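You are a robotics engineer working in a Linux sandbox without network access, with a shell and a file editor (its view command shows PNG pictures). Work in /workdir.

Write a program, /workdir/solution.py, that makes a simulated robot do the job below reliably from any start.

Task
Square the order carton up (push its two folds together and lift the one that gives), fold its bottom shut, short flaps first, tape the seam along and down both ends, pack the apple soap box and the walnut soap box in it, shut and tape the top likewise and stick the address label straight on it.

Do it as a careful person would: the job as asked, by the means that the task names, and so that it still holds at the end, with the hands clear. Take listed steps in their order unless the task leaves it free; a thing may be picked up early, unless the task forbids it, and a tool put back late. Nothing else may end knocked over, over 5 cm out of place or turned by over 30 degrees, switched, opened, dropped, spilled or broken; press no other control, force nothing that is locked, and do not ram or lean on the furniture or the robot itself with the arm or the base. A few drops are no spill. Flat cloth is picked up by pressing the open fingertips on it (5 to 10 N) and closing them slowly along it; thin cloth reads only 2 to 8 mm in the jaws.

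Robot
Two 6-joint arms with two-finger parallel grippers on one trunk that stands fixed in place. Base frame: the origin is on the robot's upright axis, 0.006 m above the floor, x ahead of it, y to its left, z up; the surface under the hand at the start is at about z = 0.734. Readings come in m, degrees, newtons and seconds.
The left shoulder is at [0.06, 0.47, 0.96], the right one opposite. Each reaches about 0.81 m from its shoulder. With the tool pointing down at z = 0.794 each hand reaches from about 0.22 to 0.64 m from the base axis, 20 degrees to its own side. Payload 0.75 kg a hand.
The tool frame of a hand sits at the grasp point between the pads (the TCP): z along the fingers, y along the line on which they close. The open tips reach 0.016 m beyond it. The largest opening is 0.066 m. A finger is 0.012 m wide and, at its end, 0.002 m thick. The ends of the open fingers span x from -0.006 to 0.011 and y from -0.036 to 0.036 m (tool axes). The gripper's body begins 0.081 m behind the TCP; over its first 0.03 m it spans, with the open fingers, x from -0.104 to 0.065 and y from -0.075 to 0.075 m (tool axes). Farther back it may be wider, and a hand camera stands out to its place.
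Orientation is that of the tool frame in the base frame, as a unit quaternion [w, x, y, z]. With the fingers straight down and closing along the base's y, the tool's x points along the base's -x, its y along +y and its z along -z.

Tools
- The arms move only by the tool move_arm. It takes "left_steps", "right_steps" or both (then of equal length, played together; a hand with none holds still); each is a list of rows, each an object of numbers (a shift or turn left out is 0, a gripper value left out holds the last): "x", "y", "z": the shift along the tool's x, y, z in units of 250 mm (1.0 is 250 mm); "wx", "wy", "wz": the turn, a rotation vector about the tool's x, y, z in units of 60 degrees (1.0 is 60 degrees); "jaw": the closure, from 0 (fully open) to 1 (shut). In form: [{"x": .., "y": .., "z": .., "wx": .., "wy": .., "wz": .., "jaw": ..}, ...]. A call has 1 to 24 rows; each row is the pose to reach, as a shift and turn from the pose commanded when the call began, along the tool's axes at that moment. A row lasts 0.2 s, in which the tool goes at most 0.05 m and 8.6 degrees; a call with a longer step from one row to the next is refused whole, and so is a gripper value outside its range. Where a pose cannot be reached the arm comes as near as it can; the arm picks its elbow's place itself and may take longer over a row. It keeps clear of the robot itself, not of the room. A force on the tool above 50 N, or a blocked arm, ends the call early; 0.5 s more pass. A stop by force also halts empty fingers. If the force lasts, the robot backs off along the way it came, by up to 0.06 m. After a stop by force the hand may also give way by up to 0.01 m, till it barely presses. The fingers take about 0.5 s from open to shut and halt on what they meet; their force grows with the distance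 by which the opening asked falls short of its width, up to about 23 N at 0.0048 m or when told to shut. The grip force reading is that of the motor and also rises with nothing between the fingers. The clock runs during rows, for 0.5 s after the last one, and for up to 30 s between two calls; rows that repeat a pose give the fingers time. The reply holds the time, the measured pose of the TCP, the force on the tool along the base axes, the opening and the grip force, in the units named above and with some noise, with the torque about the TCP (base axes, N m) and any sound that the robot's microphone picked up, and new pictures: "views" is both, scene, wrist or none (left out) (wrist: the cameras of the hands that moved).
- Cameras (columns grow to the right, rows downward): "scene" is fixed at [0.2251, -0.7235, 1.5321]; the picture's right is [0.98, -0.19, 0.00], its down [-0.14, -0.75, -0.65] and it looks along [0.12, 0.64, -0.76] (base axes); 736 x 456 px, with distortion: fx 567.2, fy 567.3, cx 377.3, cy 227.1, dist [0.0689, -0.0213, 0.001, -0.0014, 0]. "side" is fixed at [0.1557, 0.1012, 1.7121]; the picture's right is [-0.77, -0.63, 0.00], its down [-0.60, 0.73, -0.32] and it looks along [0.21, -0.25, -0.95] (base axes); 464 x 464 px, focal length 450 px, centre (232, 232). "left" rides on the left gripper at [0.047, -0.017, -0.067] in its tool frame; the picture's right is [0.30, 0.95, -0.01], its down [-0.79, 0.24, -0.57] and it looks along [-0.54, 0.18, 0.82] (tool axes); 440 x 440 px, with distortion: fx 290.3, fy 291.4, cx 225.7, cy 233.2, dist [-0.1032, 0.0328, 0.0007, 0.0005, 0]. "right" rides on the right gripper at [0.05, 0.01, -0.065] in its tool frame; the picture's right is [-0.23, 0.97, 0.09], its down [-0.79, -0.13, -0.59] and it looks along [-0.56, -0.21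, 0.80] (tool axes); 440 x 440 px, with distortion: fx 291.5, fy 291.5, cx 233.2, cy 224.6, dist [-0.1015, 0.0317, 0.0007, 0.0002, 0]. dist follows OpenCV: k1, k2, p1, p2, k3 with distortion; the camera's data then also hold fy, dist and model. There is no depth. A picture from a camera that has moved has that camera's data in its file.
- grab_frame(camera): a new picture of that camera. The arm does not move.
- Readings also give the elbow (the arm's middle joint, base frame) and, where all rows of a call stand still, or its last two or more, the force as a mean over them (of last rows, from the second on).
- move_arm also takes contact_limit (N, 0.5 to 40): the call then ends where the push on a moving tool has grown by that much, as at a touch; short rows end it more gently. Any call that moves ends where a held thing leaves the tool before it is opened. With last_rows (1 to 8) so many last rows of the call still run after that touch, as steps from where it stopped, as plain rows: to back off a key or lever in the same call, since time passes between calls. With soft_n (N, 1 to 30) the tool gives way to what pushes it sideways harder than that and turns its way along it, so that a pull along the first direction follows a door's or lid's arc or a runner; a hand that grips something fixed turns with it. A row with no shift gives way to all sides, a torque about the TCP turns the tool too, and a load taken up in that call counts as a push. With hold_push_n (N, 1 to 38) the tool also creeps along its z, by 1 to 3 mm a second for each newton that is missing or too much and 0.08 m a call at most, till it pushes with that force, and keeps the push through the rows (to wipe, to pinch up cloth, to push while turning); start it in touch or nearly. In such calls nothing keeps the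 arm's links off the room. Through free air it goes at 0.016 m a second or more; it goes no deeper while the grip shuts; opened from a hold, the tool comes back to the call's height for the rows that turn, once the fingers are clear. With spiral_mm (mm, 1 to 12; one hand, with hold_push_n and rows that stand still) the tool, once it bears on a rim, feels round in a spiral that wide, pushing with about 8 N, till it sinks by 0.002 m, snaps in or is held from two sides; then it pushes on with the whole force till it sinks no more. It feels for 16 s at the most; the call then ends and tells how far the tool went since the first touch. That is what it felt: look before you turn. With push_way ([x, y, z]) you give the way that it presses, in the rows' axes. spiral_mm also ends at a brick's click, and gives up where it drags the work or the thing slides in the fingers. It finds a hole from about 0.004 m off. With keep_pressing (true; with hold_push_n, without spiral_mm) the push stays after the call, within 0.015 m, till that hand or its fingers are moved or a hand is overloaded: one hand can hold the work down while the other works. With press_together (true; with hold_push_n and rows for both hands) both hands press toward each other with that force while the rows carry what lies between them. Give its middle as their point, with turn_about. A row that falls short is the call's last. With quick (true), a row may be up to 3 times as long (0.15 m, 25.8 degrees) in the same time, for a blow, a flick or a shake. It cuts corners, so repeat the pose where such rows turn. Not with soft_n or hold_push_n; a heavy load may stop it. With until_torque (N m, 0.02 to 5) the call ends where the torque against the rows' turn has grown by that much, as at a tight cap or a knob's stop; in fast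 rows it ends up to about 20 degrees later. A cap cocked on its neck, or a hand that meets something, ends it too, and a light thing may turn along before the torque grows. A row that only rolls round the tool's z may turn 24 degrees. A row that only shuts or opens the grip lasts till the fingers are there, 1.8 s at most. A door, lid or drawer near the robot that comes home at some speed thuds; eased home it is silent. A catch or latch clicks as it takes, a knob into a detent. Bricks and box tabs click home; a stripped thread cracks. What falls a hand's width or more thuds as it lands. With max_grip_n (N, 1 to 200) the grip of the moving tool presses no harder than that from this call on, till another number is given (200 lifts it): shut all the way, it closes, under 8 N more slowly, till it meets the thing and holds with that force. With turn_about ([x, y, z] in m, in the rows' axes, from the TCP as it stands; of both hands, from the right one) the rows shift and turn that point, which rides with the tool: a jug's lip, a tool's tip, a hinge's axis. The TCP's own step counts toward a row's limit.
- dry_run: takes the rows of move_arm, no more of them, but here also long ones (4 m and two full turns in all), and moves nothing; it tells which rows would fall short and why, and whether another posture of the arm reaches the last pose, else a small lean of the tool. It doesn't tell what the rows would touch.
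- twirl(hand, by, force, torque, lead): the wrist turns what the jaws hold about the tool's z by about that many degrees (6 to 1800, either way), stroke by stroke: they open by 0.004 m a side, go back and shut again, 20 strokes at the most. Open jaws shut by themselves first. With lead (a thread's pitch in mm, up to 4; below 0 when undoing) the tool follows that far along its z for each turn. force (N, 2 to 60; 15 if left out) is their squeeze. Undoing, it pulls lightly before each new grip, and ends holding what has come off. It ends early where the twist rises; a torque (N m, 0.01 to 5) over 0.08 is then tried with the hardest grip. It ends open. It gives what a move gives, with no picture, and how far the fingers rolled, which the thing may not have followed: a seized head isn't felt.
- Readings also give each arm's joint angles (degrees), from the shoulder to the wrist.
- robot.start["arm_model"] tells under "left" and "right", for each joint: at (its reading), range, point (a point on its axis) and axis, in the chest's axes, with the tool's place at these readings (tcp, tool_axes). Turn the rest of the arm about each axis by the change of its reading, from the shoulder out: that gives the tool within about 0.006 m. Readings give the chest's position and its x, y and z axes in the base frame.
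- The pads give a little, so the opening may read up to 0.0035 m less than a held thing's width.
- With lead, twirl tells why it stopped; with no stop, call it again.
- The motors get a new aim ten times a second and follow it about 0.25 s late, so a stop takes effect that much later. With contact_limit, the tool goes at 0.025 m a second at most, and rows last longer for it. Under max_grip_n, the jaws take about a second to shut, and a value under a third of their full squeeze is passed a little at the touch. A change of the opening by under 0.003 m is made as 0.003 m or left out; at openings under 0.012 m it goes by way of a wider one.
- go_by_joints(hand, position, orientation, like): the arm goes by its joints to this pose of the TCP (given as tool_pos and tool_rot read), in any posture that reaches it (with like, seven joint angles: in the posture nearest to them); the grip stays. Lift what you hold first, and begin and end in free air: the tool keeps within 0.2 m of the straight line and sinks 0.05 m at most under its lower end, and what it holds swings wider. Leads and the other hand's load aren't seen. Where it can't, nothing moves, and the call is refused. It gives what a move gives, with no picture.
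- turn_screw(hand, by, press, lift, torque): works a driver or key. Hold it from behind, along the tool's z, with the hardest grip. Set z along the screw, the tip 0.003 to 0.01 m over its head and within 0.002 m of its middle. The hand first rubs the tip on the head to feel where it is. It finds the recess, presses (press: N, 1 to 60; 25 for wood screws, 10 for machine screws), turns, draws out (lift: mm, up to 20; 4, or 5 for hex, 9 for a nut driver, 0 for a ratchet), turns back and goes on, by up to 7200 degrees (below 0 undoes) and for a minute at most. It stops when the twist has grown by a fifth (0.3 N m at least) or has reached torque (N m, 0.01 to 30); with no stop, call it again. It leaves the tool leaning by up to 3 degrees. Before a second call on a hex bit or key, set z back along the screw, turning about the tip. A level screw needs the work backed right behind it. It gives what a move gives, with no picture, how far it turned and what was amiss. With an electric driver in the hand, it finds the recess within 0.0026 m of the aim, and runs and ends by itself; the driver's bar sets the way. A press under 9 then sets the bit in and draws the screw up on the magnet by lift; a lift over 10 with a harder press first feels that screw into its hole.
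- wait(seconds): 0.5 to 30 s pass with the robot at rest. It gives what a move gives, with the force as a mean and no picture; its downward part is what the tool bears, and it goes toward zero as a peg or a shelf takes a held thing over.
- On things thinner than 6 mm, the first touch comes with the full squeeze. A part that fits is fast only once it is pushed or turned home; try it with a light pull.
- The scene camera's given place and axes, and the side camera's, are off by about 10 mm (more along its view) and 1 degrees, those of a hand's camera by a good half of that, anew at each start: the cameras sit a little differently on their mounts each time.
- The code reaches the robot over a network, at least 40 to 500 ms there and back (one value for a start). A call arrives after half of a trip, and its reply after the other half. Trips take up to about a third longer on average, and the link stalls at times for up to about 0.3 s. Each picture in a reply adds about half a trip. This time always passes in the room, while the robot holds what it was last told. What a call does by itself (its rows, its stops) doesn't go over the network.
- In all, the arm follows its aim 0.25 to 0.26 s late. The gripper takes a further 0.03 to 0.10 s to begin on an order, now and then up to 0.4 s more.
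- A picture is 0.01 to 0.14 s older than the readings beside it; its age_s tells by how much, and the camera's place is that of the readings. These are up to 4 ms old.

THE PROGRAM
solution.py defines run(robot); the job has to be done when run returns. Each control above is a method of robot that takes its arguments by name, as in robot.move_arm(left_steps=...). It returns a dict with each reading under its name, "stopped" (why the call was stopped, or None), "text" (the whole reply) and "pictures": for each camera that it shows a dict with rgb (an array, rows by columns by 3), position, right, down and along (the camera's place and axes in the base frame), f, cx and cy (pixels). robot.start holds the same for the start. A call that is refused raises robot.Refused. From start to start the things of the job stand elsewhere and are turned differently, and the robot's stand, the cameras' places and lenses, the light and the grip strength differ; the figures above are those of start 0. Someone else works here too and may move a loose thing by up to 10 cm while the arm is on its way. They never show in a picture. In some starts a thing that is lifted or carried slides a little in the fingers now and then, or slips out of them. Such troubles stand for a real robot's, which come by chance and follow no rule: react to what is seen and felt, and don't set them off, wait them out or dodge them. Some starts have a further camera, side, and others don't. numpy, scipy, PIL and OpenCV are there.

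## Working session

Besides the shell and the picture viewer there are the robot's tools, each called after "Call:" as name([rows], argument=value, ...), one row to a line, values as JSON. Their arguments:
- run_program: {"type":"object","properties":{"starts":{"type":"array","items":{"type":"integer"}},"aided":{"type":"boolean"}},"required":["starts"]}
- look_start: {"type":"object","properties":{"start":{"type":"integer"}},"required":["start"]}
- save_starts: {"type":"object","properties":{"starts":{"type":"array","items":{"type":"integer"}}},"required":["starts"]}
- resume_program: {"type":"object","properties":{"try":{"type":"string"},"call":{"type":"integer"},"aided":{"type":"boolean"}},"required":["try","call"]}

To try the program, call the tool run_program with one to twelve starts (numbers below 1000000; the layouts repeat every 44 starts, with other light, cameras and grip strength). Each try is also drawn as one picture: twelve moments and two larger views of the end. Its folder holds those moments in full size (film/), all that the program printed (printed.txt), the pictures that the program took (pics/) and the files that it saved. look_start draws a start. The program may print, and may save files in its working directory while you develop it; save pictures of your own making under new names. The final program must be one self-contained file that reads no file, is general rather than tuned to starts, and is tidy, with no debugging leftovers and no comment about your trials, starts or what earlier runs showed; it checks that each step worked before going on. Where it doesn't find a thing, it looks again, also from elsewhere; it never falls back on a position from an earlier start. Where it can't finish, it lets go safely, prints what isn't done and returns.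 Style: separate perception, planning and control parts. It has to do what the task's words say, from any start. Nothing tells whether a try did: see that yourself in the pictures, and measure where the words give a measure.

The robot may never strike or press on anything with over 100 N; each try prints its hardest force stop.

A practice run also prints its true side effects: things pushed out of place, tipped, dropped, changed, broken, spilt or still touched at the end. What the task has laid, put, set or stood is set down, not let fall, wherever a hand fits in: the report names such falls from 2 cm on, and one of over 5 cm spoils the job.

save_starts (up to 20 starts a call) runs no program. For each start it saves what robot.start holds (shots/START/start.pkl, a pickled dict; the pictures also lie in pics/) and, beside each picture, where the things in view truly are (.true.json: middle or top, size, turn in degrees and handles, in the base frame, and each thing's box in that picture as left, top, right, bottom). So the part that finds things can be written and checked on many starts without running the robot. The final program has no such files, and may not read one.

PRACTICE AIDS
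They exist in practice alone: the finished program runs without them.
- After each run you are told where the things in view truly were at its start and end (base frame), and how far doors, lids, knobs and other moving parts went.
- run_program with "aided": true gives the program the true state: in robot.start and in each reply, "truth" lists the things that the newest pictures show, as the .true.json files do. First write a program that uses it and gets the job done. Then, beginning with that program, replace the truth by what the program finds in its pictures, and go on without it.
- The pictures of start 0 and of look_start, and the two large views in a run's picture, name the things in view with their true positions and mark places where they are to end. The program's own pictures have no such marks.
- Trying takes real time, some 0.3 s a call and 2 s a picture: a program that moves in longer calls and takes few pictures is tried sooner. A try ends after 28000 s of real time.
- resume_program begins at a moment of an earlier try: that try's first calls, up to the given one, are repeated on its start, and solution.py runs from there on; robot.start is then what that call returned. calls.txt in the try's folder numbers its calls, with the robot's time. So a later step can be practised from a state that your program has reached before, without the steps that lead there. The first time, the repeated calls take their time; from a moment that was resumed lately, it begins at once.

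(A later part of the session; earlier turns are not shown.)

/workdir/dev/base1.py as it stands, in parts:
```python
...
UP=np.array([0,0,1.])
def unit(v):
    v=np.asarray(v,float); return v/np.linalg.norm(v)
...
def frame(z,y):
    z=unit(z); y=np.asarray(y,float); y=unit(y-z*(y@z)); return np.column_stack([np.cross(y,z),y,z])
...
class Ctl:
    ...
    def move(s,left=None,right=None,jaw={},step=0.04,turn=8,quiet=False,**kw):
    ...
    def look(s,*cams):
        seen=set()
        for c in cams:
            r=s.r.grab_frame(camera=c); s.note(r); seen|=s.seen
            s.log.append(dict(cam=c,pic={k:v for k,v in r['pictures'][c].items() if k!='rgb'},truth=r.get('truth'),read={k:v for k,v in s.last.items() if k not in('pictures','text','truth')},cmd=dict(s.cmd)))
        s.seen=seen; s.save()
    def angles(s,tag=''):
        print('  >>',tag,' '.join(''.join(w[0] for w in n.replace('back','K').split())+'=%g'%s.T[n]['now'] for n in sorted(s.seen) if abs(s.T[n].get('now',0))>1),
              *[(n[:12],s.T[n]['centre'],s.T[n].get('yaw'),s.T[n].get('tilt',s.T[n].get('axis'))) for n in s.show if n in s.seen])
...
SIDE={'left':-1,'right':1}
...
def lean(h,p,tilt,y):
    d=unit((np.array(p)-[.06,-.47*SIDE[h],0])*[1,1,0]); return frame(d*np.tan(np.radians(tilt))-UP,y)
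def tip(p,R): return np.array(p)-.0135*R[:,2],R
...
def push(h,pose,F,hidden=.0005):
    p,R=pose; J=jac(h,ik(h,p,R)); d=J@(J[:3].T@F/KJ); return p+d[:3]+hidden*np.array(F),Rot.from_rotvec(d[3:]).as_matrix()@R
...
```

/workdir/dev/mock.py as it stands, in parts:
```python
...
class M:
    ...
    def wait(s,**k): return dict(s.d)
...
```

View /workdir/pics/m.png

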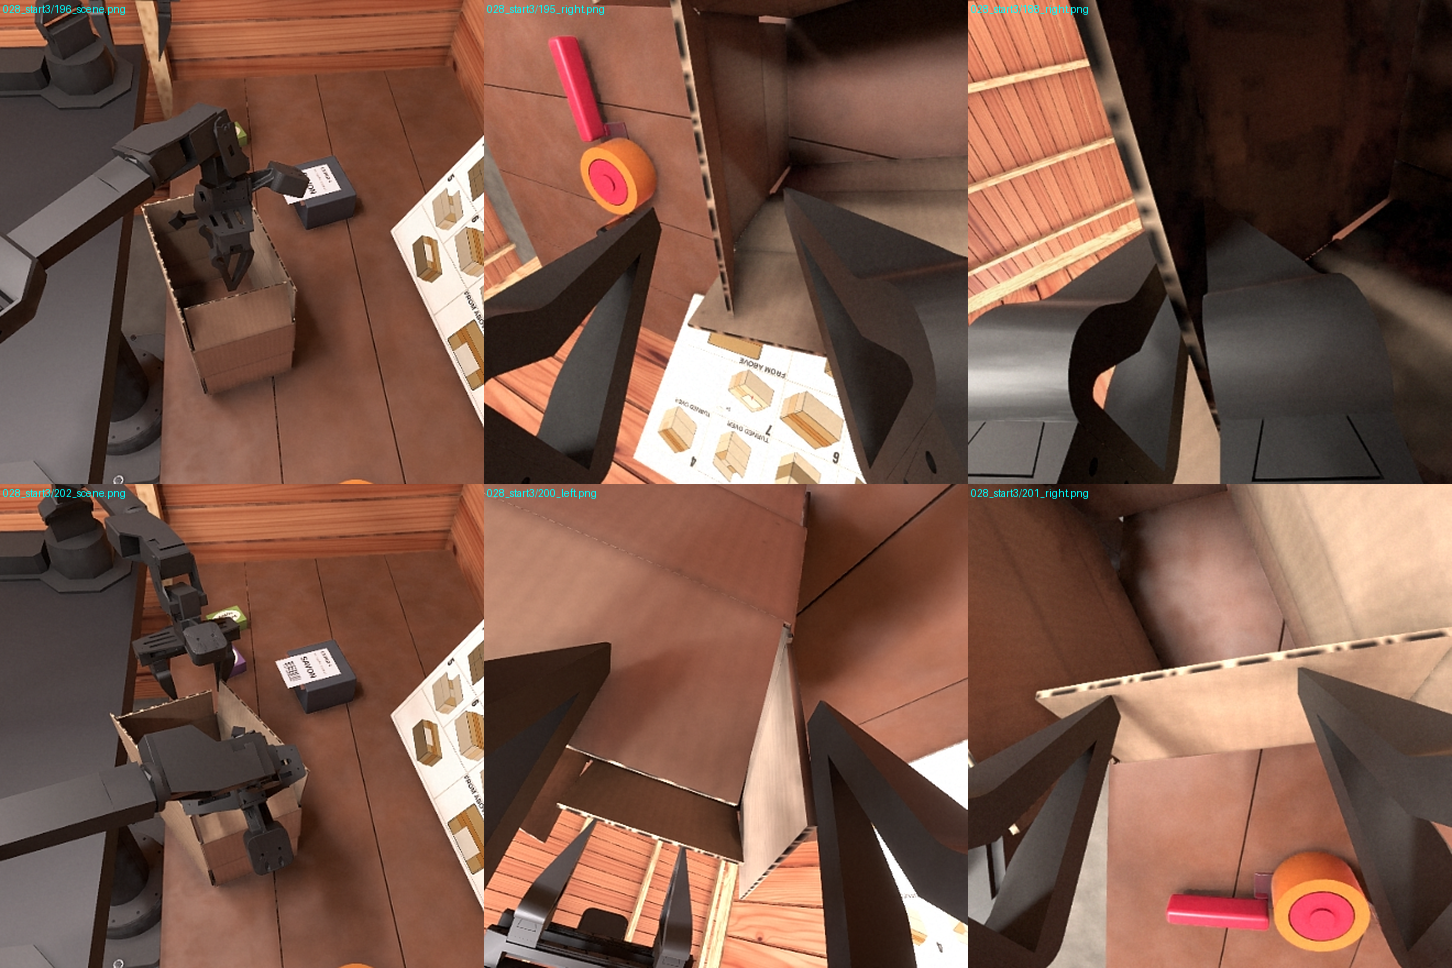

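```bash
cd /workdir
grep -n "" runs/028_start3/calls.txt | sed -n 155,170p
cat dev/base1.py - > solution.py <<'E'
def poke(c,names,F,stops,r=.055,leanf=lambda a:np.interp(a,[0,30,90],[50,45,15]),jaw=1):
    H={h:np.array(c.T[n]['pivot']) for h,n in names.items()}; mid=(H['left']+H['right'])/2; N={h:unit(mid-H[h]) for h in H}
    def at(h,a,F,out=0,up=0):
        R=frame(N[h]*np.tan(np.radians(leanf(a)))-UP,np.cross(N[h],UP))
        a=np.radians(a); return push(h,tip(H[h]+r*(N[h]*np.sin(a)+UP*np.cos(a))-N[h]*out+UP*up,R),F*(N[h]*np.cos(a)-UP*np.sin(a)))
    c.move(**{h:[at(h,0,0,.03,z) for z in(.07,0)] for h in H},jaw={'left':jaw,'right':jaw},step=.03,quiet=True)
    a0=-15
    for a1 in stops:
        c.move(**{h:[at(h,a,F*np.clip(a/90,0,1)) for a in np.linspace(a0,a1,int(abs(a1-a0)/5)+1)[1:]] for h in H},quiet=a1<40); a0=a1; c.look('left','right','scene'); c.angles(a1)
        if c.last['stopped']: break
    c.move(**{h:(c.cmd[h][0]+UP*.07,None) for h in H},step=.015,quiet=True); c.look('left','right','scene'); c.angles()
def run(robot):
    c=Ctl(robot); zt=.737; c.show=[]; c.look('left','right','scene')
    poke(c,dict(left='left bottom flap',right='right bottom flap'),5,(20,45,70,95,70,40))
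E
python3 dev/mock.py 028 2 | tail -8
```

```text
155:155 181.9 s move_arm
156:156 181.9 s grab_frame
157:157 182.1 s grab_frame
158:158 183.5 s move_arm
159:159 184.9 s move_arm
160:160 184.9 s grab_frame
161:161 185.1 s grab_frame
162:162 186.5 s move_arm
163:163 189.4 s move_arm
164:164 191.4 s move_arm
165:165 191.6 s grab_frame
166:166 191.7 s grab_frame
167:167 191.8 s grab_frame
168:168 193.5 s move_arm
169:169 193.5 s grab_frame
170:170 193.7 s grab_frame
mock ok
```

Call:
resume_program(try="026_start3", call=137, aided=true)

```text
start 3: the program ran to its end; ended at 188 s after 32 calls; force stops 0; side effects: none; picture: runs/029_start3/film.png
truly, at the start (base frame, m): order carton middle [0.403, -0.085, 0.739], turned -82.0 degrees; apple soap box middle [0.366, 0.352, 0.752], turned -157.0 degrees; order carton inside top [0.359, -0.091, 0.816], turned -82.0 degrees; walnut soap box middle [0.364, 0.217, 0.752], turned 119.0 degrees; address label middle [0.533, 0.14, 0.813], turned -75.0 degrees; order carton left bottom flap middle [0.314, -0.062, 0.746], turned to 0.0 degrees (shut 90.0, open 0.0); order carton left wall middle [0.398, -0.05, 0.746], turned to 2.0 degrees (shut 90.0, open 0.0); order carton front bottom flap middle [0.316, -0.098, 0.739], turned to 0.0 degrees (shut 90.0, open 0.0); order carton left top flap middle [0.482, -0.038, 0.746], turned to 0.0 degrees (shut 90.0, open 0.0); order carton front top flap middle [0.491, -0.072, 0.739], turned to 0.0 degrees (shut 90.0, open 0.0); order carton back bottom flap middle [0.337, -0.246, 0.748], turned to 0.0 degrees (shut 90.0, open 0.0); order carton back wall middle [0.425, -0.233, 0.748], turned to 178.0 degrees (shut 90.0, open 0.0); label feeder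 middle [0.558, 0.146, 0.775], turned -75.0 degrees; order carton right bottom flap middle [0.346, -0.28, 0.742], turned to -0.0 degrees (shut 90.0, open 0.0); order carton right wall middle [0.43, -0.268, 0.742], turned to 2.0 degrees (shut 90.0, open 0.0); order carton back top flap middle [0.513, -0.22, 0.748], turned to 0.0 degrees (shut 90.0, open 0.0)
truly, at the end (base frame, m): order carton middle [0.336, -0.201, 0.864], turned -3.0 degrees; apple soap box middle [0.366, 0.352, 0.752], turned -157.0 degrees; order carton inside top [0.339, -0.124, 0.909], turned -3.0 degrees; walnut soap box middle [0.364, 0.233, 0.752], turned 117.0 degrees; address label middle [0.533, 0.14, 0.813], turned -75.0 degrees; order carton front bottom flap middle [0.336, -0.201, 0.953], turned to -0.0 degrees (shut 90.0, open 0.0); order carton left bottom flap middle [0.269, -0.133, 0.949], turned to 1.0 degrees (shut 90.0, open 0.0); order carton back bottom flap middle [0.424, -0.075, 0.953], turned to -1.2 degrees (shut 90.0, open 0.0); order carton right bottom flap middle [0.49, -0.144, 0.949], turned to 1.4 degrees (shut 90.0, open 0.0); order carton left wall middle [0.268, -0.133, 0.864], turned to 56.4 degrees (shut 90.0, open 0.0); order carton back wall middle [0.424, -0.076, 0.864], turned to 123.6 degrees (shut 90.0, open 0.0); order carton right wall middle [0.491, -0.144, 0.864], turned to 56.4 degrees (shut 90.0, open 0.0); order carton left top flap middle [0.268, -0.133, 0.779], turned to -0.0 degrees (shut 90.0, open 0.0); order carton front top flap middle [0.336, -0.202, 0.775], turned to -0.9 degrees (shut 90.0, open 0.0); order carton back top flap middle [0.424, -0.076, 0.775], turned to -0.4 degrees (shut 90.0, open 0.0); order carton right top flap middle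 [0.491, -0.145, 0.779], turned to 0.3 degrees (shut 90.0, open 0.0)
truly, parts that move: order carton left bottom flap turns from 90 (shut) to 0 (open) degrees: 0 at the start, 0 to 8.5 on the way, 1 at the end; order carton left wall turns from 90 (shut) to 0 (open) degrees: 2 at the start, 2 to 72.8 on the way, 56.4 at the end; order carton front bottom flap turns from 90 (shut) to 0 (open) degrees: 0 at the start, -6.5 to 1.4 on the way, -0 at the end; order carton left top flap turns from 90 (shut) to 0 (open) degrees: 0 at the start, 0 to 0 on the way, -0 at the end; order carton front top flap turns from 90 (shut) to 0 (open) degrees: 0 at the start, -2 to 0 on the way, -0.9 at the end; order carton back bottom flap turns from 90 (shut) to 0 (open) degrees: 0 at the start, -1.7 to 0.1 on the way, -1.2 at the end; order carton back wall turns from 90 (shut) to 0 (open) degrees: 178 at the start, 107.2 to 178 on the way, 123.6 at the end; order carton right bottom flap turns from 90 (shut) to 0 (open) degrees: -0 at the start, -0.7 to 3.4 on the way, 1.4 at the end
  >> 20 Ktf=1.2 Kw=128.1 fbf=1.3 ftf=-1.3 lbf=1.4 lw=51.9 rbf=2.2 rw=51.9
 l at [ 0.303 -0.073  0.947] err [-1.  3. -9.] [ 0.9  0.3 -0.2] F [-3.5, 7.9, -0.6] gap 0.0 t 177.7  
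 r at [ 0.383 -0.218  0.952] err [ 5. -5. -6.] [ 0.   1.1 -1.1] F [9.0, 1.1, 1.8] gap 0.0 t 177.7  
  >> 45 Kw=141 lbf=1.7 lw=39 rbf=1.8 rw=39
 l at [ 0.311 -0.086  0.926] err [ 1.  2. -6.] [ 0.7 -0.   0.1] F [-3.3, 10.4, 2.7] gap 0.0 t 179.6  
 r at [ 0.385 -0.214  0.936] err [ 14. -12.   0.] [ 0.1 -0.3 -2.7] F [8.7, -3.2, 7.1] gap 0.0 t 179.6  
  >> 70 Kw=148 ftf=-1.7 lbf=2.1 lw=32 rbf=2.1 rw=32
 l at [ 0.315 -0.093  0.926] err [ 4. -3. 21.] [-2.3 -1.5 -0.7] F [1.3, 1.6, 17.8] gap 0.0 t 181.6  
 r at [ 0.379 -0.212  0.911] err [ 8. -9.  1.] [ 0.   0.2 -2. ] F [4.0, -2.1, 5.2] gap 0.0 t 181.6  
  >> 95 Kbf=-1.7 Ktf=-2.7 Kw=152.5 fbf=-6.5 ftf=-2 lbf=8.4 lw=27.5 rbf=3.3 rw=27.5
 l at [ 0.312 -0.087  0.925] err [ 1.  1. -7.] [0.7 0.4 0.2] F [3.2, -7.3, 7.3] gap 0.0 t 183.6  
 r at [ 0.368 -0.206  0.922] err [ -2.  -4. -14.] [-1.4  1.4 -0. ] F [-1.0, -1.2, -4.0] gap 0.0 t 183.6  
  >> 70 Kbf=-1.5 Ktf=-1.1 Kw=150.4 ftf=-1.1 lbf=2.7 lw=29.6 rbf=1.5 rw=29.6
 l at [ 0.304 -0.07   0.938] err [  1.   2. -22.] [2.4 1.  0.3] F [3.9, -8.5, -0.1] gap 0.0 t 185.7  
 r at [ 0.378 -0.219  0.955] err [-3. -3. -7.] [-0.9  0.5  0. ] F [-2.7, -1.1, -0.2] gap 0.0 t 185.7  
  >> 40 Kbf=-1.4 Kw=129 ftf=-1.1 lbf=1.4 lw=51 rbf=1.4 rw=51
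  >>  Kbf=-1.2 Kw=123.6 lw=56.4 rbf=1.4 rw=56.4
```

```bash
cd /workdir
cat dev/base1.py - > solution.py <<'E'
def poke(c,names,F,stops,r=.058,leanf=lambda a:np.interp(a,[0,50,90],[20,20,27]),jaw=.55):
    H={h:np.array(c.T[n]['pivot']) for h,n in names.items()}; mid=(H['left']+H['right'])/2; N={h:unit(mid-H[h]) for h in H}
    def at(h,a,F,out=0,up=0):
        R=frame(N[h]*np.tan(np.radians(leanf(a)))-UP,N['right']); off=R[:,1]*np.sign(R[:,1]@N[h])*.033*(1-jaw)
        a=np.radians(a); return push(h,tip(H[h]+off+r*(N[h]*np.sin(a)+UP*np.cos(a))-N[h]*out+UP*(up+.005),R),F*(N[h]*np.cos(a)-UP*np.sin(a)))
    c.move(**{h:[at(h,0,0,.012,z) for z in(.07,0)] for h in H},jaw={'left':jaw,'right':jaw},step=.03,quiet=True)
    c.look('left','right','scene'); c.angles()
    a0=-10
    for a1 in stops:
        c.move(**{h:[at(h,a,F*np.clip(a/90,0,1)) for a in np.linspace(a0,a1,int(abs(a1-a0)/5)+1)[1:]] for h in H},quiet=a1<40); a0=a1; c.look('left','right','scene'); c.angles(a1)
        if c.last['stopped']: break
    c.move(**{h:(c.cmd[h][0]+UP*.07,None) for h in H},step=.015,quiet=True); c.look('left','right','scene'); c.angles()
def run(robot):
    c=Ctl(robot); zt=.737; c.show=[]; c.look('left','right','scene')
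    poke(c,dict(left='left bottom flap',right='right bottom flap'),5,(20,45,70,95,70,40))
E
python3 dev/mock.py 029 2 | tail -8
```

```text
Traceback (most recent call last):
  File "/workdir/dev/mock.py", line 31, in <module>
    with contextlib.redirect_stdout(io.StringIO()): S['run'](M())
                                                    ~~~~~~~~^^^^^
  File "/workdir/solution.py", line 159, in run
    poke(c,dict(left='left bottom flap',right='right bottom flap'),5,(20,45,70,95,70,40))
    ~~~~^^^^^^^^^^^^^^^^^^^^^^^^^^^^^^^^^^^^^^^^^^^^^^^^^^^^^^^^^^^^^^^^^^^^^^^^^^^^^^^^^
  File "/workdir/solution.py", line 156, in poke
    c.move(**{h:(c.cmd[h][0]+UP*.07,None) for h in H},step=.015,quiet=True); c.look('left','right','scene'); c.angles()
    ~~~~~~^^^^^^^^^^^^^^^^^^^^^^^^^^^^^^^^^^^^^^^^^^^^^^^^^^^^^^^^^^^^^^^^^
  File "/workdir/solution.py", line 54, in move
    if qs[0] is None: raise RuntimeError(f'{h} out of reach at {k}/{N} {p}')
                      ^^^^^^^^^^^^^^^^^^^^^^^^^^^^^^^^^^^^^^^^^^^^^^^^^^^^^^
RuntimeError: left out of reach at 4/5 [ 0.3123 -0.0907  1.0448]
```

Call:
resume_program(try="026_start3", call=137, aided=true)

```text
start 3: the program crashed; ended at 185 s after 31 calls; force stops 0; side effects: order box right bottom is still touched; picture: runs/030_start3/film.png
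truly, at the start (base frame, m): order carton middle [0.403, -0.085, 0.739], turned -82.0 degrees; apple soap box middle [0.366, 0.352, 0.752], turned -157.0 degrees; order carton inside top [0.359, -0.091, 0.816], turned -82.0 degrees; walnut soap box middle [0.364, 0.217, 0.752], turned 119.0 degrees; address label middle [0.533, 0.14, 0.813], turned -75.0 degrees; order carton left bottom flap middle [0.314, -0.062, 0.746], turned to 0.0 degrees (shut 90.0, open 0.0); order carton left wall middle [0.398, -0.05, 0.746], turned to 2.0 degrees (shut 90.0, open 0.0); order carton front bottom flap middle [0.316, -0.098, 0.739], turned to 0.0 degrees (shut 90.0, open 0.0); order carton left top flap middle [0.482, -0.038, 0.746], turned to 0.0 degrees (shut 90.0, open 0.0); order carton front top flap middle [0.491, -0.072, 0.739], turned to 0.0 degrees (shut 90.0, open 0.0); order carton back bottom flap middle [0.337, -0.246, 0.748], turned to 0.0 degrees (shut 90.0, open 0.0); order carton back wall middle [0.425, -0.233, 0.748], turned to 178.0 degrees (shut 90.0, open 0.0); label feeder middle [0.558, 0.146, 0.775], turned -75.0 degrees; order carton right bottom flap middle [0.346, -0.28, 0.742], turned to -0.0 degrees (shut 90.0, open 0.0); order carton right wall middle [0.43, -0.268, 0.742], turned to 2.0 degrees (shut 90.0, open 0.0); order carton back top flap middle [0.513, -0.22, 0.748], turned to 0.0 degrees (shut 90.0, open 0.0)
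truly, at the end (base frame, m): order carton middle [0.27, -0.18, 0.864], turned -64.0 degrees; apple soap box middle [0.366, 0.352, 0.752], turned -157.0 degrees; order carton inside top [0.339, -0.146, 0.909], turned -64.0 degrees; walnut soap box middle [0.364, 0.233, 0.752], turned 117.0 degrees; address label middle [0.533, 0.14, 0.813], turned -75.0 degrees; order carton left bottom flap middle [0.306, -0.079, 0.925], turned to 67.4 degrees (shut 90.0, open 0.0); order carton right bottom flap middle [0.375, -0.22, 0.932], turned to 56.1 degrees (shut 90.0, open 0.0); order carton back bottom flap middle [0.41, -0.116, 0.953], turned to -1.4 degrees (shut 90.0, open 0.0); order carton left wall middle [0.291, -0.047, 0.864], turned to 88.5 degrees (shut 90.0, open 0.0); order carton front bottom flap middle [0.269, -0.18, 0.953], turned to -1.5 degrees (shut 90.0, open 0.0); order carton right wall middle [0.388, -0.249, 0.864], turned to 88.5 degrees (shut 90.0, open 0.0); order carton back wall middle [0.409, -0.116, 0.864], turned to 91.5 degrees (shut 90.0, open 0.0); order carton left top flap middle [0.291, -0.047, 0.779], turned to -0.0 degrees (shut 90.0, open 0.0); order carton right top flap middle [0.388, -0.248, 0.779], turned to 0.3 degrees (shut 90.0, open 0.0); order carton back top flap middle [0.409, -0.116, 0.775], turned to 1.0 degrees (shut 90.0, open 0.0); order carton front top flap middle [0.27, -0.179, 0.775], turned to 0.9 degrees (shut 90.0, open 0.0)
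truly, parts that move: order carton left bottom flap turns from 90 (shut) to 0 (open) degrees: 0 at the start, 0 to 128.8 on the way, 67.4 at the end; order carton left wall turns from 90 (shut) to 0 (open) degrees: 2 at the start, 2 to 89.7 on the way, 88.5 at the end; order carton front bottom flap turns from 90 (shut) to 0 (open) degrees: 0 at the start, -4.1 to 1.4 on the way, -1.5 at the end; order carton left top flap turns from 90 (shut) to 0 (open) degrees: 0 at the start, 0 to 0 on the way, -0 at the end; order carton front top flap turns from 90 (shut) to 0 (open) degrees: 0 at the start, -1.4 to 0.9 on the way, 0.9 at the end; order carton back bottom flap turns from 90 (shut) to 0 (open) degrees: 0 at the start, -3.2 to 0.1 on the way, -1.4 at the end; order carton back wall turns from 90 (shut) to 0 (open) degrees: 178 at the start, 90.3 to 178 on the way, 91.5 at the end; order carton right bottom flap turns from 90 (shut) to 0 (open) degrees: -0 at the start, -0.7 to 97.2 on the way, 56.1 at the end
07.2 fbf=1.4 ftf=-1.4 lw=72.8 rw=72.8
  >> 20 Kbf=-1.1 Ktf=1.2 Kw=103.2 fbf=-1.2 lbf=15.9 lw=76.8 rbf=15.7 rw=76.8
 l at [ 0.308 -0.095  0.967] err [-6. -1. -3.] [ 0.3  0.3 -0.1] F [-6.5, 11.9, 2.4] gap 0.0298 t 176.8  
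 r at [ 0.376 -0.205  0.973] err [  8. -10.   1.] [-0.5 -0.2 -1.2] F [2.9, -2.5, 6.6] gap 0.0304 t 176.8  
  >> 45 Kbf=-3.2 Ktf=1.3 Kw=97.2 fbf=-4.1 lbf=45.9 lw=82.8 rbf=41.3 rw=82.8
 l at [ 0.317 -0.105  0.937] err [-2. -2. -7.] [ 0.5  0.5 -0.1] F [3.6, -7.6, 7.1] gap 0.0295 t 178.7  
 r at [ 0.365 -0.19   0.948] err [ 2. -2.  0.] [-0.3 -0.  -0.1] F [1.0, -0.5, 5.3] gap 0.0298 t 178.7  
  >> 70 Kbf=-1.4 Ktf=1.4 Kw=92.7 fbf=-1.7 lbf=83.8 lw=87.3 rbf=70.8 rw=87.3
 l at [ 0.316 -0.1    0.898] err [ -2.   2. -15.] [1.2 0.8 0.1] F [3.3, -9.0, 4.2] gap 0.0295 t 180.7  
 r at [ 0.362 -0.188  0.921] err [-3.  3.  1.] [0.1 0.1 0.3] F [0.9, 2.7, 5.8] gap 0.0295 t 180.7  
  >> 95 Kbf=-1.4 Ktf=1.3 Kw=92.4 fbf=-1.5 lbf=128.8 lw=87.6 rbf=97.2 rw=87.6
 l at [ 0.317 -0.102  0.935] err [-2.  1. -9.] [0.9 0.3 0.2] F [-5.0, 10.1, -0.3] gap 0.0295 t 182.6  
 r at [ 0.358 -0.188  0.934] err [ -4.  -0. -13.] [-0.4  1.5  0.1] F [0.7, 1.7, -2.7] gap 0.0298 t 182.6  
  >> 70 Kbf=-1.4 Ktf=1.1 Kw=90.3 fbf=-1.5 lbf=86.7 lw=89.7 rbf=84.3 rw=89.7
 l at [ 0.311 -0.09   0.949] err [ -1.   0. -26.] [2.4 0.9 0.2] F [6.1, -14.4, 1.0] gap 0.0298 t 184.9  
 r at [ 0.366 -0.2    0.96 ] err [ -4.  -1. -16.] [-1.4  2.  -0.2] F [0.0, -0.2, -4.5] gap 0.0301 t 184.9  
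  >> 40 Kbf=-1.4 Kw=91.5 fbf=-1.5 lbf=67.4 lw=88.5 rbf=56.1 rw=88.5
Traceback (most recent call last):
  File "solution.py", line 159, in run
    poke(c,dict(left='left bottom flap',right='right bottom flap'),5,(20,45,70,95,70,40))
    ~~~~^^^^^^^^^^^^^^^^^^^^^^^^^^^^^^^^^^^^^^^^^^^^^^^^^^^^^^^^^^^^^^^^^^^^^^^^^^^^^^^^^
  File "solution.py", line 156, in poke
    c.move(**{h:(c.cmd[h][0]+UP*.07,None) for h in H},step=.015,quiet=True); c.look('left','right','scene'); c.angles()
    ~~~~~~^^^^^^^^^^^^^^^^^^^^^^^^^^^^^^^^^^^^^^^^^^^^^^^^^^^^^^^^^^^^^^^^^
  File "solution.py", line 54, in move
    if qs[0] is None: raise RuntimeError(f'{h} out of reach at {k}/{N} {p}')
                      ^^^^^^^^^^^^^^^^^^^^^^^^^^^^^^^^^^^^^^^^^^^^^^^^^^^^^^
RuntimeError: left out of reach at 4/5 [ 0.3123 -0.0907  1.0448]
```

```bash
cd /workdir
sed -n 150,165p runs/030_start3/calls.txt
cat >> dev/base1.py <<'E'
def shoulder(h): return np.array([.06,-.47*SIDE[h],.96])
def padfold(c,names,stops,F=4,r=.058,lam=(20,27),jaw=.55,side={},sg={},a0=-10,leave=True):
    H={h:np.array(c.T[n]['pivot']) for h,n in names.items()}; mid=(H['left']+H['right'])/2; N={h:unit(mid-H[h]) for h in H}
    def at(h,a,F,out=0,up=0):
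        t=np.cross(N[h],UP); t*=np.sign(t@(H[h]-shoulder(h))); l=np.radians(np.interp(a,[50,90],lam))
        z=N[h]*np.sin(l)-UP*np.cos(l); y=N[h]*np.cos(l)+UP*np.sin(l)
        R=frame(z+t*np.tan(np.radians(side.get(h,0))),y*sg[h]); off=y*.033*(1-jaw)
        a=np.radians(a); return push(h,tip(H[h]+off+r*(N[h]*np.sin(a)+UP*np.cos(a))-N[h]*out+UP*(up+.005),R),F*(N[h]*np.cos(a)-UP*np.sin(a)))
    if a0<0:
        c.move(**{h:[at(h,0,0,.012,z) for z in(.07,0)] for h in H},jaw={'left':jaw,'right':jaw},step=.03,quiet=True)
        c.look('left','right','scene'); c.angles()
    for a1 in stops:
        c.move(**{h:[at(h,a,F*np.clip(a/90,0,1)) for a in np.linspace(a0,a1,int(abs(a1-a0)/5)+1)[1:]] for h in H},quiet=a1<60); a0=a1; c.look('left','right','scene'); c.angles(a1)
        if c.last['stopped']: break
    if leave: c.move(**{h:[at(h,min(a0,70),0),at(h,40,0,0,.01),at(h,20,0,0,.07)] for h in H},step=.015,quiet=True); c.look('left','right','scene'); c.angles()
E
cat dev/base1.py - > solution.py <<'E'
def run(robot):
    c=Ctl(robot); zt=.737; c.show=[]; c.look('left','right','scene')
    padfold(c,dict(left='left bottom flap',right='right bottom flap'),(125,),a0=95,side=dict(left=0),sg=dict(left=-1,right=1),lam=(27,27))
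    padfold(c,dict(left='back bottom flap',right='front bottom flap'),(15,30,45,70,90),side=dict(left=38),sg=dict(left=-1,right=1))
E
python3 dev/mock.py 030 14 | tail -8
```

```text
150 176.9 s grab_frame
151 177.0 s grab_frame
152 177.1 s grab_frame
153 178.7 s move_arm
154 178.8 s grab_frame
155 178.9 s grab_frame
156 179.0 s grab_frame
157 180.7 s move_arm
158 180.8 s grab_frame
159 180.8 s grab_frame
160 181.0 s grab_frame
161 182.6 s move_arm
162 182.7 s grab_frame
163 182.8 s grab_frame
164 182.9 s grab_frame
165 184.9 s move_armTraceback (most recent call last):
  File "/workdir/dev/mock.py", line 31, in <module>
    with contextlib.redirect_stdout(io.StringIO()): S['run'](M())
                                                    ~~~~~~~~^^^^^
  File "/workdir/solution.py", line 161, in run
    c=Ctl(robot); zt=.737; c.show=[]; c.look('left','right','scene')
                                      ~~~~~~^^^^^^^^^^^^^^^^^^^^^^^^
  File "/workdir/solution.py", line 81, in look
    r=s.r.grab_frame(camera=c); s.note(r); seen|=s.seen
  File "/workdir/dev/mock.py", line 25, in grab_frame
    g=[t for t in s.T if 'gun' in t['name']][0]; p,R=np.array(s.d['right_tool_pos']),B['q2R'](s.d['right_tool_rot'])
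      ~~~~~~~~~~~~~~~~~~~~~~~~~~~~~~~~~~~~~~^^^
IndexError: list index out of range
```

```bash
cd /workdir && cat dev/mock.py
```

```text
# mock.py RUN [logindex]: kinematic dry run of solution.py from the state in a run's log.pkl
import sys,glob,pickle,os,io,contextlib,numpy as np
B={}; exec(open('/workdir/dev/base1.py').read(),B); Rot=B['Rot']
log=pickle.load(open(glob.glob(f'/workdir/runs/{sys.argv[1]}*/log.pkl')[0],'rb')); n=int(sys.argv[2]) if len(sys.argv)>2 else len(log)-1
class M:
    class Refused(Exception): pass
    def __init__(s):
        s.T=list({t['name']:t for e in log[:n+1] for t in e['truth'] or []}.values()); s.d=dict(log[n]['read'],truth=s.T,text='',pictures={},stopped=None); s.start=dict(s.d)
    def set(s,h,p,R,like=None):
        q0=np.radians(np.delete(like if like is not None else s.d[h+'_joint angles'],2)); qs=[B['ik'](h,p,R,f) for f in(0,1)]
        assert qs[0] is not None,('unreachable',h,p)
        qs=[q for q in qs if ((q>B['LIM'][:,0])&(q<B['LIM'][:,1])).all()]; assert qs,('limits',h,p,np.degrees(B['ik'](h,p,R)))
        q=min(qs,key=lambda q:abs(q-q0).sum())
        s.d.update({h+'_tool_pos':list(p),h+'_tool_rot':B['R2q'](R),h+'_joint angles':list(np.insert(np.degrees(q),2,0))})
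    def move_arm(s,**k):
        for h in('left','right'):
            p,R=np.array(s.d[h+'_tool_pos']),B['q2R'](s.d[h+'_tool_rot'])
            for r in k.get(h+'_steps',[]): s.set(h,p+R@[r[a]*.25 for a in 'xyz'],R@Rot.from_rotvec([np.radians(r['w'+a]*60) for a in 'xyz']).as_matrix())
        return dict(s.d)
    def go_by_joints(s,hand,position,orientation,like=None):
        s.set(hand,np.array(position),B['q2R'](orientation),like); sys.stderr.write(f'J {hand} {np.round(s.d[hand+"_joint angles"])}\n'); return dict(s.d)
    def wait(s,**k): return dict(s.d)
    def grab_frame(s,camera):
        if .018<s.start['right_finger_gap']<.03:
            g=[t for t in s.T if 'gun' in t['name']][0]; p,R=np.array(s.d['right_tool_pos']),B['q2R'](s.d['right_tool_rot'])
            if not hasattr(s,'rel'): P,G=B['gunpose'](g,R@B['G_IN_TOOL']); s.rel=R.T@(P-p),R.T@G
            G=R@s.rel[1]; o=p+R@s.rel[0]-G@[.141,-.05,0]
            g.update(centre=list(o),handles=[list(o+G@[-.094,-.0175,0])],yaw=np.degrees(np.arctan2(G[1,0],G[0,0])),tilt=np.degrees(np.arccos(G[2,2])))
        return dict(truth=s.T,pictures={camera:log[n]['pic']})
S={}; exec(compile(open('/workdir/solution.py').read(),'/workdir/solution.py','exec'),S); os.chdir('/tmp')
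with contextlib.redirect_stdout(io.StringIO()): S['run'](M())
print('mock ok')
```

```bash
cd /workdir && sed -i "s/if .018<s.start\['right_finger_gap'\]<.03:/if .018<s.start['right_finger_gap']<.026:/" dev/mock.py && sed -i 's/at(h,20,0,0,.07)\] for h/at(h,20,0,0,.04)] for h/' dev/base1.py solution.py && python3 dev/mock.py 030 17 2>&1| tail -4
```

```text
  File "/workdir/solution.py", line 93, in fk
    s=SIDE[h]; S=np.array([.06,-.47*s,.96]); A=Rz(s*q[0]); e=S+A@Ry(q[1])@[.06,0,.3]; B=A@Ry(q[1]+q[2]); w=e+.3*B[:,2]
                                                    ~^^^
TypeError: 'NoneType' object is not subscriptable
```

```bash
cd /workdir && python3 dev/mock.py 030 17 2>&1| grep -A1 "solution.py" | grep -v "^--"| cut -c1-170
```

```text
  File "/workdir/solution.py", line 163, in run
    padfold(c,dict(left='back bottom flap',right='front bottom flap'),(15,30,45,70,90),side=dict(left=38),sg=dict(left=-1,right=1))
  File "/workdir/solution.py", line 154, in padfold
    c.move(**{h:[at(h,0,0,.012,z) for z in(.07,0)] for h in H},jaw={'left':jaw,'right':jaw},step=.03,quiet=True)
  File "/workdir/solution.py", line 152, in at
    a=np.radians(a); return push(h,tip(H[h]+off+r*(N[h]*np.sin(a)+UP*np.cos(a))-N[h]*out+UP*(up+.005),R),F*(N[h]*np.cos(a)-UP*np.sin(a)))
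  File "/workdir/solution.py", line 126, in push
    p,R=pose; J=jac(h,ik(h,p,R)); d=J@(J[:3].T@F/KJ); return p+d[:3]+hidden*np.array(F),Rot.from_rotvec(d[3:]).as_matrix()@R
  File "/workdir/solution.py", line 120, in jac
    p,R=fk(h,q); J=np.zeros((6,6))
  File "/workdir/solution.py", line 93, in fk
    s=SIDE[h]; S=np.array([.06,-.47*s,.96]); A=Rz(s*q[0]); e=S+A@Ry(q[1])@[.06,0,.3]; B=A@Ry(q[1]+q[2]); w=e+.3*B[:,2]
```

```bash
cd /workdir && python3 - <<'E'
import re
s=open('dev/base1.py').read()
s=s.replace("a0=-10,leave=True):\n    H={h:np.array(c.T[n]['pivot']) for h,n in names.items()};","a0=-10,leave=True,shift=0):\n    H={h:np.array(c.T[n]['pivot'])+shift for h,n in names.items()};").replace("for z in(.07,0)] for h in H},jaw={'left':jaw,'right':jaw},step=.03,quiet=True)\n        c.look","for z in(.04,0)] for h in H},jaw={'left':jaw,'right':jaw},step=.03,quiet=True)\n        c.look")
open('dev/base1.py','w').write(s)
E
cat dev/base1.py - > solution.py <<'E'
def run(robot):
    c=Ctl(robot); zt=.737; c.show=[]; c.look('left','right','scene')
    padfold(c,dict(left='left bottom flap',right='right bottom flap'),(118,),a0=95,side=dict(left=0),sg=dict(left=-1,right=1),lam=(27,27))
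    s=unit(np.array(c.T['left wall']['centre'])-c.T['right wall']['centre'])
    c.move(left=[([.28,.02,1.05],None),([.42,.0,1.05],lean('left',[.42,0,0],45,[1,0,0]))],right=[([.36,-.3,1.07],None),([.26,-.25,1.07],frame(-UP,[1,.4,0]))],quiet=True)
    padfold(c,dict(left='back bottom flap',right='front bottom flap'),(15,30,45,70,90),side=dict(left=45),sg=dict(left=-1,right=1),shift=s*.03,jaw=.7,r=.05,lam=(25,35))
E
python3 dev/mock.py 030 17 2>&1| tail -8 | cut -c1-200
```

```text
mock ok
```

Call:
resume_program(try="030_start3", call=157, aided=true)

```text
start 3: the program ran to its end; ended at 204 s after 36 calls; force stops 1, the hardest at 54 N; side effects: order box back bottom is still touched; order box front bottom is still touched; picture: runs/031_start3/film.png
truly, at the start (base frame, m): order carton middle [0.403, -0.085, 0.739], turned -82.0 degrees; apple soap box middle [0.366, 0.352, 0.752], turned -157.0 degrees; order carton inside top [0.359, -0.091, 0.816], turned -82.0 degrees; walnut soap box middle [0.364, 0.217, 0.752], turned 119.0 degrees; address label middle [0.533, 0.14, 0.813], turned -75.0 degrees; order carton left bottom flap middle [0.314, -0.062, 0.746], turned to 0.0 degrees (shut 90.0, open 0.0); order carton left wall middle [0.398, -0.05, 0.746], turned to 2.0 degrees (shut 90.0, open 0.0); order carton front bottom flap middle [0.316, -0.098, 0.739], turned to 0.0 degrees (shut 90.0, open 0.0); order carton left top flap middle [0.482, -0.038, 0.746], turned to 0.0 degrees (shut 90.0, open 0.0); order carton front top flap middle [0.491, -0.072, 0.739], turned to 0.0 degrees (shut 90.0, open 0.0); order carton back bottom flap middle [0.337, -0.246, 0.748], turned to 0.0 degrees (shut 90.0, open 0.0); order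 carton back wall middle [0.425, -0.233, 0.748], turned to 178.0 degrees (shut 90.0, open 0.0); label feeder middle [0.558, 0.146, 0.775], turned -75.0 degrees; order carton right bottom flap middle [0.346, -0.28, 0.742], turned to -0.0 degrees (shut 90.0, open 0.0); order carton right wall middle [0.43, -0.268, 0.742], turned to 2.0 degrees (shut 90.0, open 0.0); order carton back top flap middle [0.513, -0.22, 0.748], turned to 0.0 degrees (shut 90.0, open 0.0)
truly, at the end (base frame, m): order carton middle [0.268, -0.152, 0.888], turned -65.0 degrees; apple soap box middle [0.366, 0.352, 0.752], turned -157.0 degrees; order carton inside top [0.342, -0.126, 0.93], turned -65.0 degrees; walnut soap box middle [0.364, 0.233, 0.752], turned 117.0 degrees; address label middle [0.533, 0.14, 0.813], turned -75.0 degrees; order carton front bottom flap middle [0.278, -0.163, 0.976], turned to 2.8 degrees (shut 90.0, open 0.0); order carton back bottom flap middle [0.416, -0.104, 0.971], turned to 2.0 degrees (shut 90.0, open 0.0); order carton left bottom flap middle [0.312, -0.062, 0.955], turned to 72.5 degrees (shut 90.0, open 0.0); order carton back wall middle [0.409, -0.092, 0.883], turned to 91.9 degrees (shut 90.0, open 0.0); order carton right bottom flap middle [0.377, -0.2, 0.937], turned to 63.5 degrees (shut 90.0, open 0.0); order carton left wall middle [0.293, -0.022, 0.903], turned to 88.1 degrees (shut 90.0, open 0.0); order carton right wall middle [0.385, -0.223, 0.868], turned to 88.1 degrees (shut 90.0, open 0.0); order carton front top flap middle [0.261, -0.14, 0.8], turned to 1.5 degrees (shut 90.0, open 0.0); order carton back top flap middle [0.398, -0.083, 0.796], turned to 6.4 degrees (shut 90.0, open 0.0); order carton left top flap middle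 [0.285, -0.011, 0.819], turned to 0.1 degrees (shut 90.0, open 0.0); order carton right top flap middle [0.377, -0.212, 0.784], turned to -0.2 degrees (shut 90.0, open 0.0)
truly, parts that move: order carton left bottom flap turns from 90 (shut) to 0 (open) degrees: 0 at the start, 0 to 130.4 on the way, 72.5 at the end; order carton left wall turns from 90 (shut) to 0 (open) degrees: 2 at the start, 2 to 89.3 on the way, 88.1 at the end; order carton front bottom flap turns from 90 (shut) to 0 (open) degrees: 0 at the start, -4.1 to 7.1 on the way, 2.8 at the end; order carton left top flap turns from 90 (shut) to 0 (open) degrees: 0 at the start, 0 to 0.1 on the way, 0.1 at the end; order carton front top flap turns from 90 (shut) to 0 (open) degrees: 0 at the start, -8.5 to 1.5 on the way, 1.5 at the end; order carton back bottom flap turns from 90 (shut) to 0 (open) degrees: 0 at the start, -3.2 to 4.8 on the way, 2 at the end; order carton back wall turns from 90 (shut) to 0 (open) degrees: 178 at the start, 90.7 to 178 on the way, 91.9 at the end; order carton right bottom flap turns from 90 (shut) to 0 (open) degrees: -0 at the start, -0.7 to 122 on the way, 63.5 at the end
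 l at [ 0.312 -0.098  0.897] err [-3. -4.  2.] [-0.9 -0.2 -0.3] F [3.8, -11.8, 10.7] gap 0.0285 t 182.4  
 r at [ 0.362 -0.196  0.9  ] err [-7.  8.  0.] [0.  0.5 1. ] F [-0.7, 3.8, 4.1] gap 0.0295 t 182.4  
  >> 118 Kbf=-1.4 Kw=92.1 fbf=-1.5 lbf=130.4 lw=87.9 rbf=122 rw=87.9
  >>  Kbf=-1.4 Ktf=1.1 Kw=91.8 fbf=-1.5 lbf=72.4 lw=88.2 rbf=63.6 rw=88.2
  >>  Kbf=-1.9 Ktf=1.1 Kw=92.6 fbf=-2.4 lbf=72.3 lw=87.4 rbf=63.5 rw=87.4
  >> 15 Kbf=1.4 Ktf=2.7 Kw=91.8 fbf=3.1 lbf=72.4 lw=88.2 rbf=63.5 rw=88.2
  >> 30 Kbf=4.6 Ktf=7.8 Kw=90.7 fbf=7.1 ftf=-3.1 lbf=72.6 lw=89.3 rbf=63.5 rw=89.3
  >> 45 Kbf=4.8 Ktf=14.3 Kw=90.7 fbf=7.1 ftf=-8.5 lbf=72.6 lw=89.3 rbf=63.5 rw=89.3
TEXT stops so far: 1, the hardest at 54 N
TEXT stopped in row 5 (right hand): the force on the tool passed its limit at 54 N (the readings are from after the stop); the commanded pose is now the measured one
 l at [ 0.417 -0.058  0.963] err [0. 0. 0.] [0. 0. 0.] F [-2.3, 3.7, 0.3] gap 0.0201 t 199.6 stopped in row 5 (right hand): the force on the tool passed its limit at 54 N (the readings are from after the stop); the commanded pose is now the measured one 
 r at [ 0.288 -0.114  0.979] err [0. 0. 0.] [0. 0. 0.] F [-3.2, -3.2, 4.5] gap 0.0211 t 199.6 stopped in row 5 (right hand): the force on the tool passed its limit at 54 N (the readings are from after the stop); the commanded pose is now the measured one 
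  >> 70 Kbf=1.3 Ktf=17.7 Kw=90.9 fbf=6.1 ftf=-3.5 lbf=72.7 lw=89.1 rbf=63.5 rw=89.1
TEXT stops so far: 1, the hardest at 54 N
TEXT stopped in row 12 (right hand): the held thing left the tool; the commanded pose is now the measured one
 l at [ 0.396 -0.07   0.993] err [0. 0. 0.] [0. 0. 0.] F [-2.6, 4.7, -0.7] gap 0.0192 t 203.4 stopped in row 12 (right hand): the held thing left the tool; the commanded pose is now the measured one 
 r at [ 0.273 -0.137  1.007] err [0. 0. 0.] [0. 0. 0.] F [-1.1, 0.1, 0.6] gap 0.0192 t 203.4 stopped in row 12 (right hand): the held thing left the tool; the commanded pose is now the measured one 
  >>  Kbf=2 Ktf=6.4 Kw=91.9 fbf=2.9 ftf=1.5 lbf=72.5 lw=88.1 rbf=63.5 rw=88.1
```

```bash
cd /workdir
cat dev/base1.py - > solution.py <<'E'
def run(robot):
    c=Ctl(robot); zt=.737; c.show=[]; c.look('left','right','scene')
    k=dict(side=dict(left=0),sg=dict(left=-1,right=1),lam=(27,27)); n=dict(left='left bottom flap',right='right bottom flap')
    padfold(c,n,(120,),a0=95,leave=False,**k)
    robot.wait(seconds=30); c.look('left','right'); c.angles('waited')
    padfold(c,n,(),a0=120,**k)
    robot.wait(seconds=15); c.look('left','right'); c.angles('waited')
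    padfold(c,n,(122,),a0=40,leave=False,**k)
    robot.wait(seconds=30); robot.wait(seconds=30); c.look('left','right'); c.angles('waited')
    padfold(c,n,(),a0=120,**k)
E
python3 dev/mock.py 030 17 2>&1| tail -8 | cut -c1-200
```

```text
mock ok
```

Call:
resume_program(try="030_start3", call=157, aided=true)

```text
start 3: the program ran to its end; ended at 302 s after 29 calls; force stops 0; side effects: none; picture: runs/032_start3/film.png
truly, at the start (base frame, m): order carton middle [0.403, -0.085, 0.739], turned -82.0 degrees; apple soap box middle [0.366, 0.352, 0.752], turned -157.0 degrees; order carton inside top [0.359, -0.091, 0.816], turned -82.0 degrees; walnut soap box middle [0.364, 0.217, 0.752], turned 119.0 degrees; address label middle [0.533, 0.14, 0.813], turned -75.0 degrees; order carton left bottom flap middle [0.314, -0.062, 0.746], turned to 0.0 degrees (shut 90.0, open 0.0); order carton left wall middle [0.398, -0.05, 0.746], turned to 2.0 degrees (shut 90.0, open 0.0); order carton front bottom flap middle [0.316, -0.098, 0.739], turned to 0.0 degrees (shut 90.0, open 0.0); order carton left top flap middle [0.482, -0.038, 0.746], turned to 0.0 degrees (shut 90.0, open 0.0); order carton front top flap middle [0.491, -0.072, 0.739], turned to 0.0 degrees (shut 90.0, open 0.0); order carton back bottom flap middle [0.337, -0.246, 0.748], turned to 0.0 degrees (shut 90.0, open 0.0); order carton back wall middle [0.425, -0.233, 0.748], turned to 178.0 degrees (shut 90.0, open 0.0); label feeder middle [0.558, 0.146, 0.775], turned -75.0 degrees; order carton right bottom flap middle [0.346, -0.28, 0.742], turned to -0.0 degrees (shut 90.0, open 0.0); order carton right wall middle [0.43, -0.268, 0.742], turned to 2.0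 degrees (shut 90.0, open 0.0); order carton back top flap middle [0.513, -0.22, 0.748], turned to 0.0 degrees (shut 90.0, open 0.0)
truly, at the end (base frame, m): order carton middle [0.263, -0.164, 0.864], turned -66.0 degrees; apple soap box middle [0.366, 0.352, 0.752], turned -157.0 degrees; order carton inside top [0.333, -0.133, 0.909], turned -66.0 degrees; walnut soap box middle [0.364, 0.233, 0.752], turned 117.0 degrees; address label middle [0.533, 0.14, 0.813], turned -75.0 degrees; order carton left bottom flap middle [0.303, -0.069, 0.917], turned to 80.9 degrees (shut 90.0, open 0.0); order carton right bottom flap middle [0.366, -0.205, 0.92], turned to 75.9 degrees (shut 90.0, open 0.0); order carton back bottom flap middle [0.407, -0.109, 0.953], turned to -1.0 degrees (shut 90.0, open 0.0); order carton front bottom flap middle [0.262, -0.165, 0.953], turned to -1.4 degrees (shut 90.0, open 0.0); order carton left wall middle [0.29, -0.034, 0.864], turned to 87.3 degrees (shut 90.0, open 0.0); order carton right wall middle [0.379, -0.239, 0.864], turned to 87.3 degrees (shut 90.0, open 0.0); order carton back wall middle [0.406, -0.109, 0.864], turned to 92.7 degrees (shut 90.0, open 0.0); order carton left top flap middle [0.29, -0.034, 0.779], turned to -0.0 degrees (shut 90.0, open 0.0); order carton right top flap middle [0.379, -0.239, 0.779], turned to 0.3 degrees (shut 90.0, open 0.0); order carton back top flap middle [0.405, -0.109, 0.775], turned to 1.1 degrees (shut 90.0, open 0.0); order carton front top flap middle [0.263, -0.164, 0.775], turned to 0.4 degrees (shut 90.0, open 0.0)
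truly, parts that move: order carton left bottom flap turns from 90 (shut) to 0 (open) degrees: 0 at the start, 0 to 130.5 on the way, 80.9 at the end; order carton left wall turns from 90 (shut) to 0 (open) degrees: 2 at the start, 2 to 88 on the way, 87.3 at the end; order carton front bottom flap turns from 90 (shut) to 0 (open) degrees: 0 at the start, -1.5 to 0 on the way, -1.4 at the end; order carton left top flap turns from 90 (shut) to 0 (open) degrees: 0 at the start, 0 to 0 on the way, -0 at the end; order carton front top flap turns from 90 (shut) to 0 (open) degrees: 0 at the start, 0 to 0.6 on the way, 0.4 at the end; order carton back bottom flap turns from 90 (shut) to 0 (open) degrees: 0 at the start, -1.4 to 0 on the way, -1 at the end; order carton back wall turns from 90 (shut) to 0 (open) degrees: 178 at the start, 92 to 178 on the way, 92.7 at the end; order carton right bottom flap turns from 90 (shut) to 0 (open) degrees: -0 at the start, -0 to 125.8 on the way, 75.9 at the end
 l at [ 0.313 -0.098  0.897] err [-2. -5.  4.] [-0.7 -0.5 -0.2] F [3.6, -11.0, 11.7] gap 0.0285 t 182.6  
 r at [ 0.362 -0.197  0.898] err [-7.  7. -0.] [-0.1  0.5  0.9] F [-0.5, 3.7, 4.1] gap 0.0295 t 182.6  
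  >> 120 Kbf=-1.4 Ktf=1.1 Kw=92 fbf=-1.5 lbf=130.4 lw=88 rbf=125.3 rw=88
  >> waited Kbf=-1.4 Ktf=1.1 Kw=92 fbf=-1.5 lbf=130.5 lw=88 rbf=125.8 rw=88
  >>  Kbf=-1.4 Ktf=1.1 Kw=92.4 fbf=-1.5 lbf=78.4 lw=87.6 rbf=75.9 rw=87.6
  >> waited Kbf=-1.4 Ktf=1.1 Kw=92.4 fbf=-1.5 lbf=78.4 lw=87.6 rbf=75.9 rw=87.6
 l at [ 0.312 -0.088  0.901] err [ 0. -6.  9.] [-1.3 -0.8 -0.2] F [3.5, -10.1, 13.7] gap 0.0285 t 236.8  
 r at [ 0.356 -0.193  0.898] err [-5.  6.  1.] [-0.2  0.4  1. ] F [0.5, 3.3, 4.5] gap 0.0295 t 236.8  
  >> 122 Kbf=-1.2 Ktf=1.1 Kw=92.9 fbf=-1.5 lbf=129.5 lw=87.1 rbf=123.5 rw=87.1
  >> waited Ktf=1.1 Kw=92.9 fbf=-1.4 lbf=129.5 lw=87.1 rbf=123.9 rw=87.1
  >>  Ktf=1.1 Kw=92.7 fbf=-1.4 lbf=80.9 lw=87.3 rbf=75.9 rw=87.3
```

```bash
cd /workdir
tail -12 runs/032_start3/calls.txt; cat dev/base1.py - > solution.py <<'E'
def run(robot):
    c=Ctl(robot); zt=.737; c.show=[]; c.look('left','right','scene')
    k=dict(side=dict(left=0),sg=dict(left=-1,right=1),lam=(27,27)); n=dict(left='left bottom flap',right='right bottom flap')
    c.move(right=(c.cmd['right'][0]-UP*.012,None),step=.004); robot.wait(seconds=10); c.look('left','right'); c.angles('waited')
    padfold(c,n,(),a0=120,**k)
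    s=unit(np.array(c.T['left wall']['centre'])-c.T['right wall']['centre'])
    c.move(left=[([.28,.02,1.05],None),([.42,.0,1.05],lean('left',[.42,0,0],45,[1,0,0]))],right=[([.36,-.3,1.07],None),([.26,-.25,1.07],frame(-UP,[1,.4,0]))],quiet=True)
    padfold(c,dict(left='back bottom flap',right='front bottom flap'),(20,35,50,70,90),side=dict(left=45),sg=dict(left=-1,right=1),shift=s*.03,jaw=.5,r=.05,lam=(25,38))
E
python3 dev/mock.py 032 17 2>&1| tail -8 | cut -c1-200
```

```text
175 236.8 s move_arm
176 236.9 s grab_frame
177 237.0 s grab_frame
178 237.1 s grab_frame
179 267.7 s wait
180 298.3 s wait
181 298.4 s grab_frame
182 298.5 s grab_frame
183 301.3 s move_arm
184 301.4 s grab_frame
185 301.5 s grab_frame
186 301.6 s grab_frame
mock ok
```

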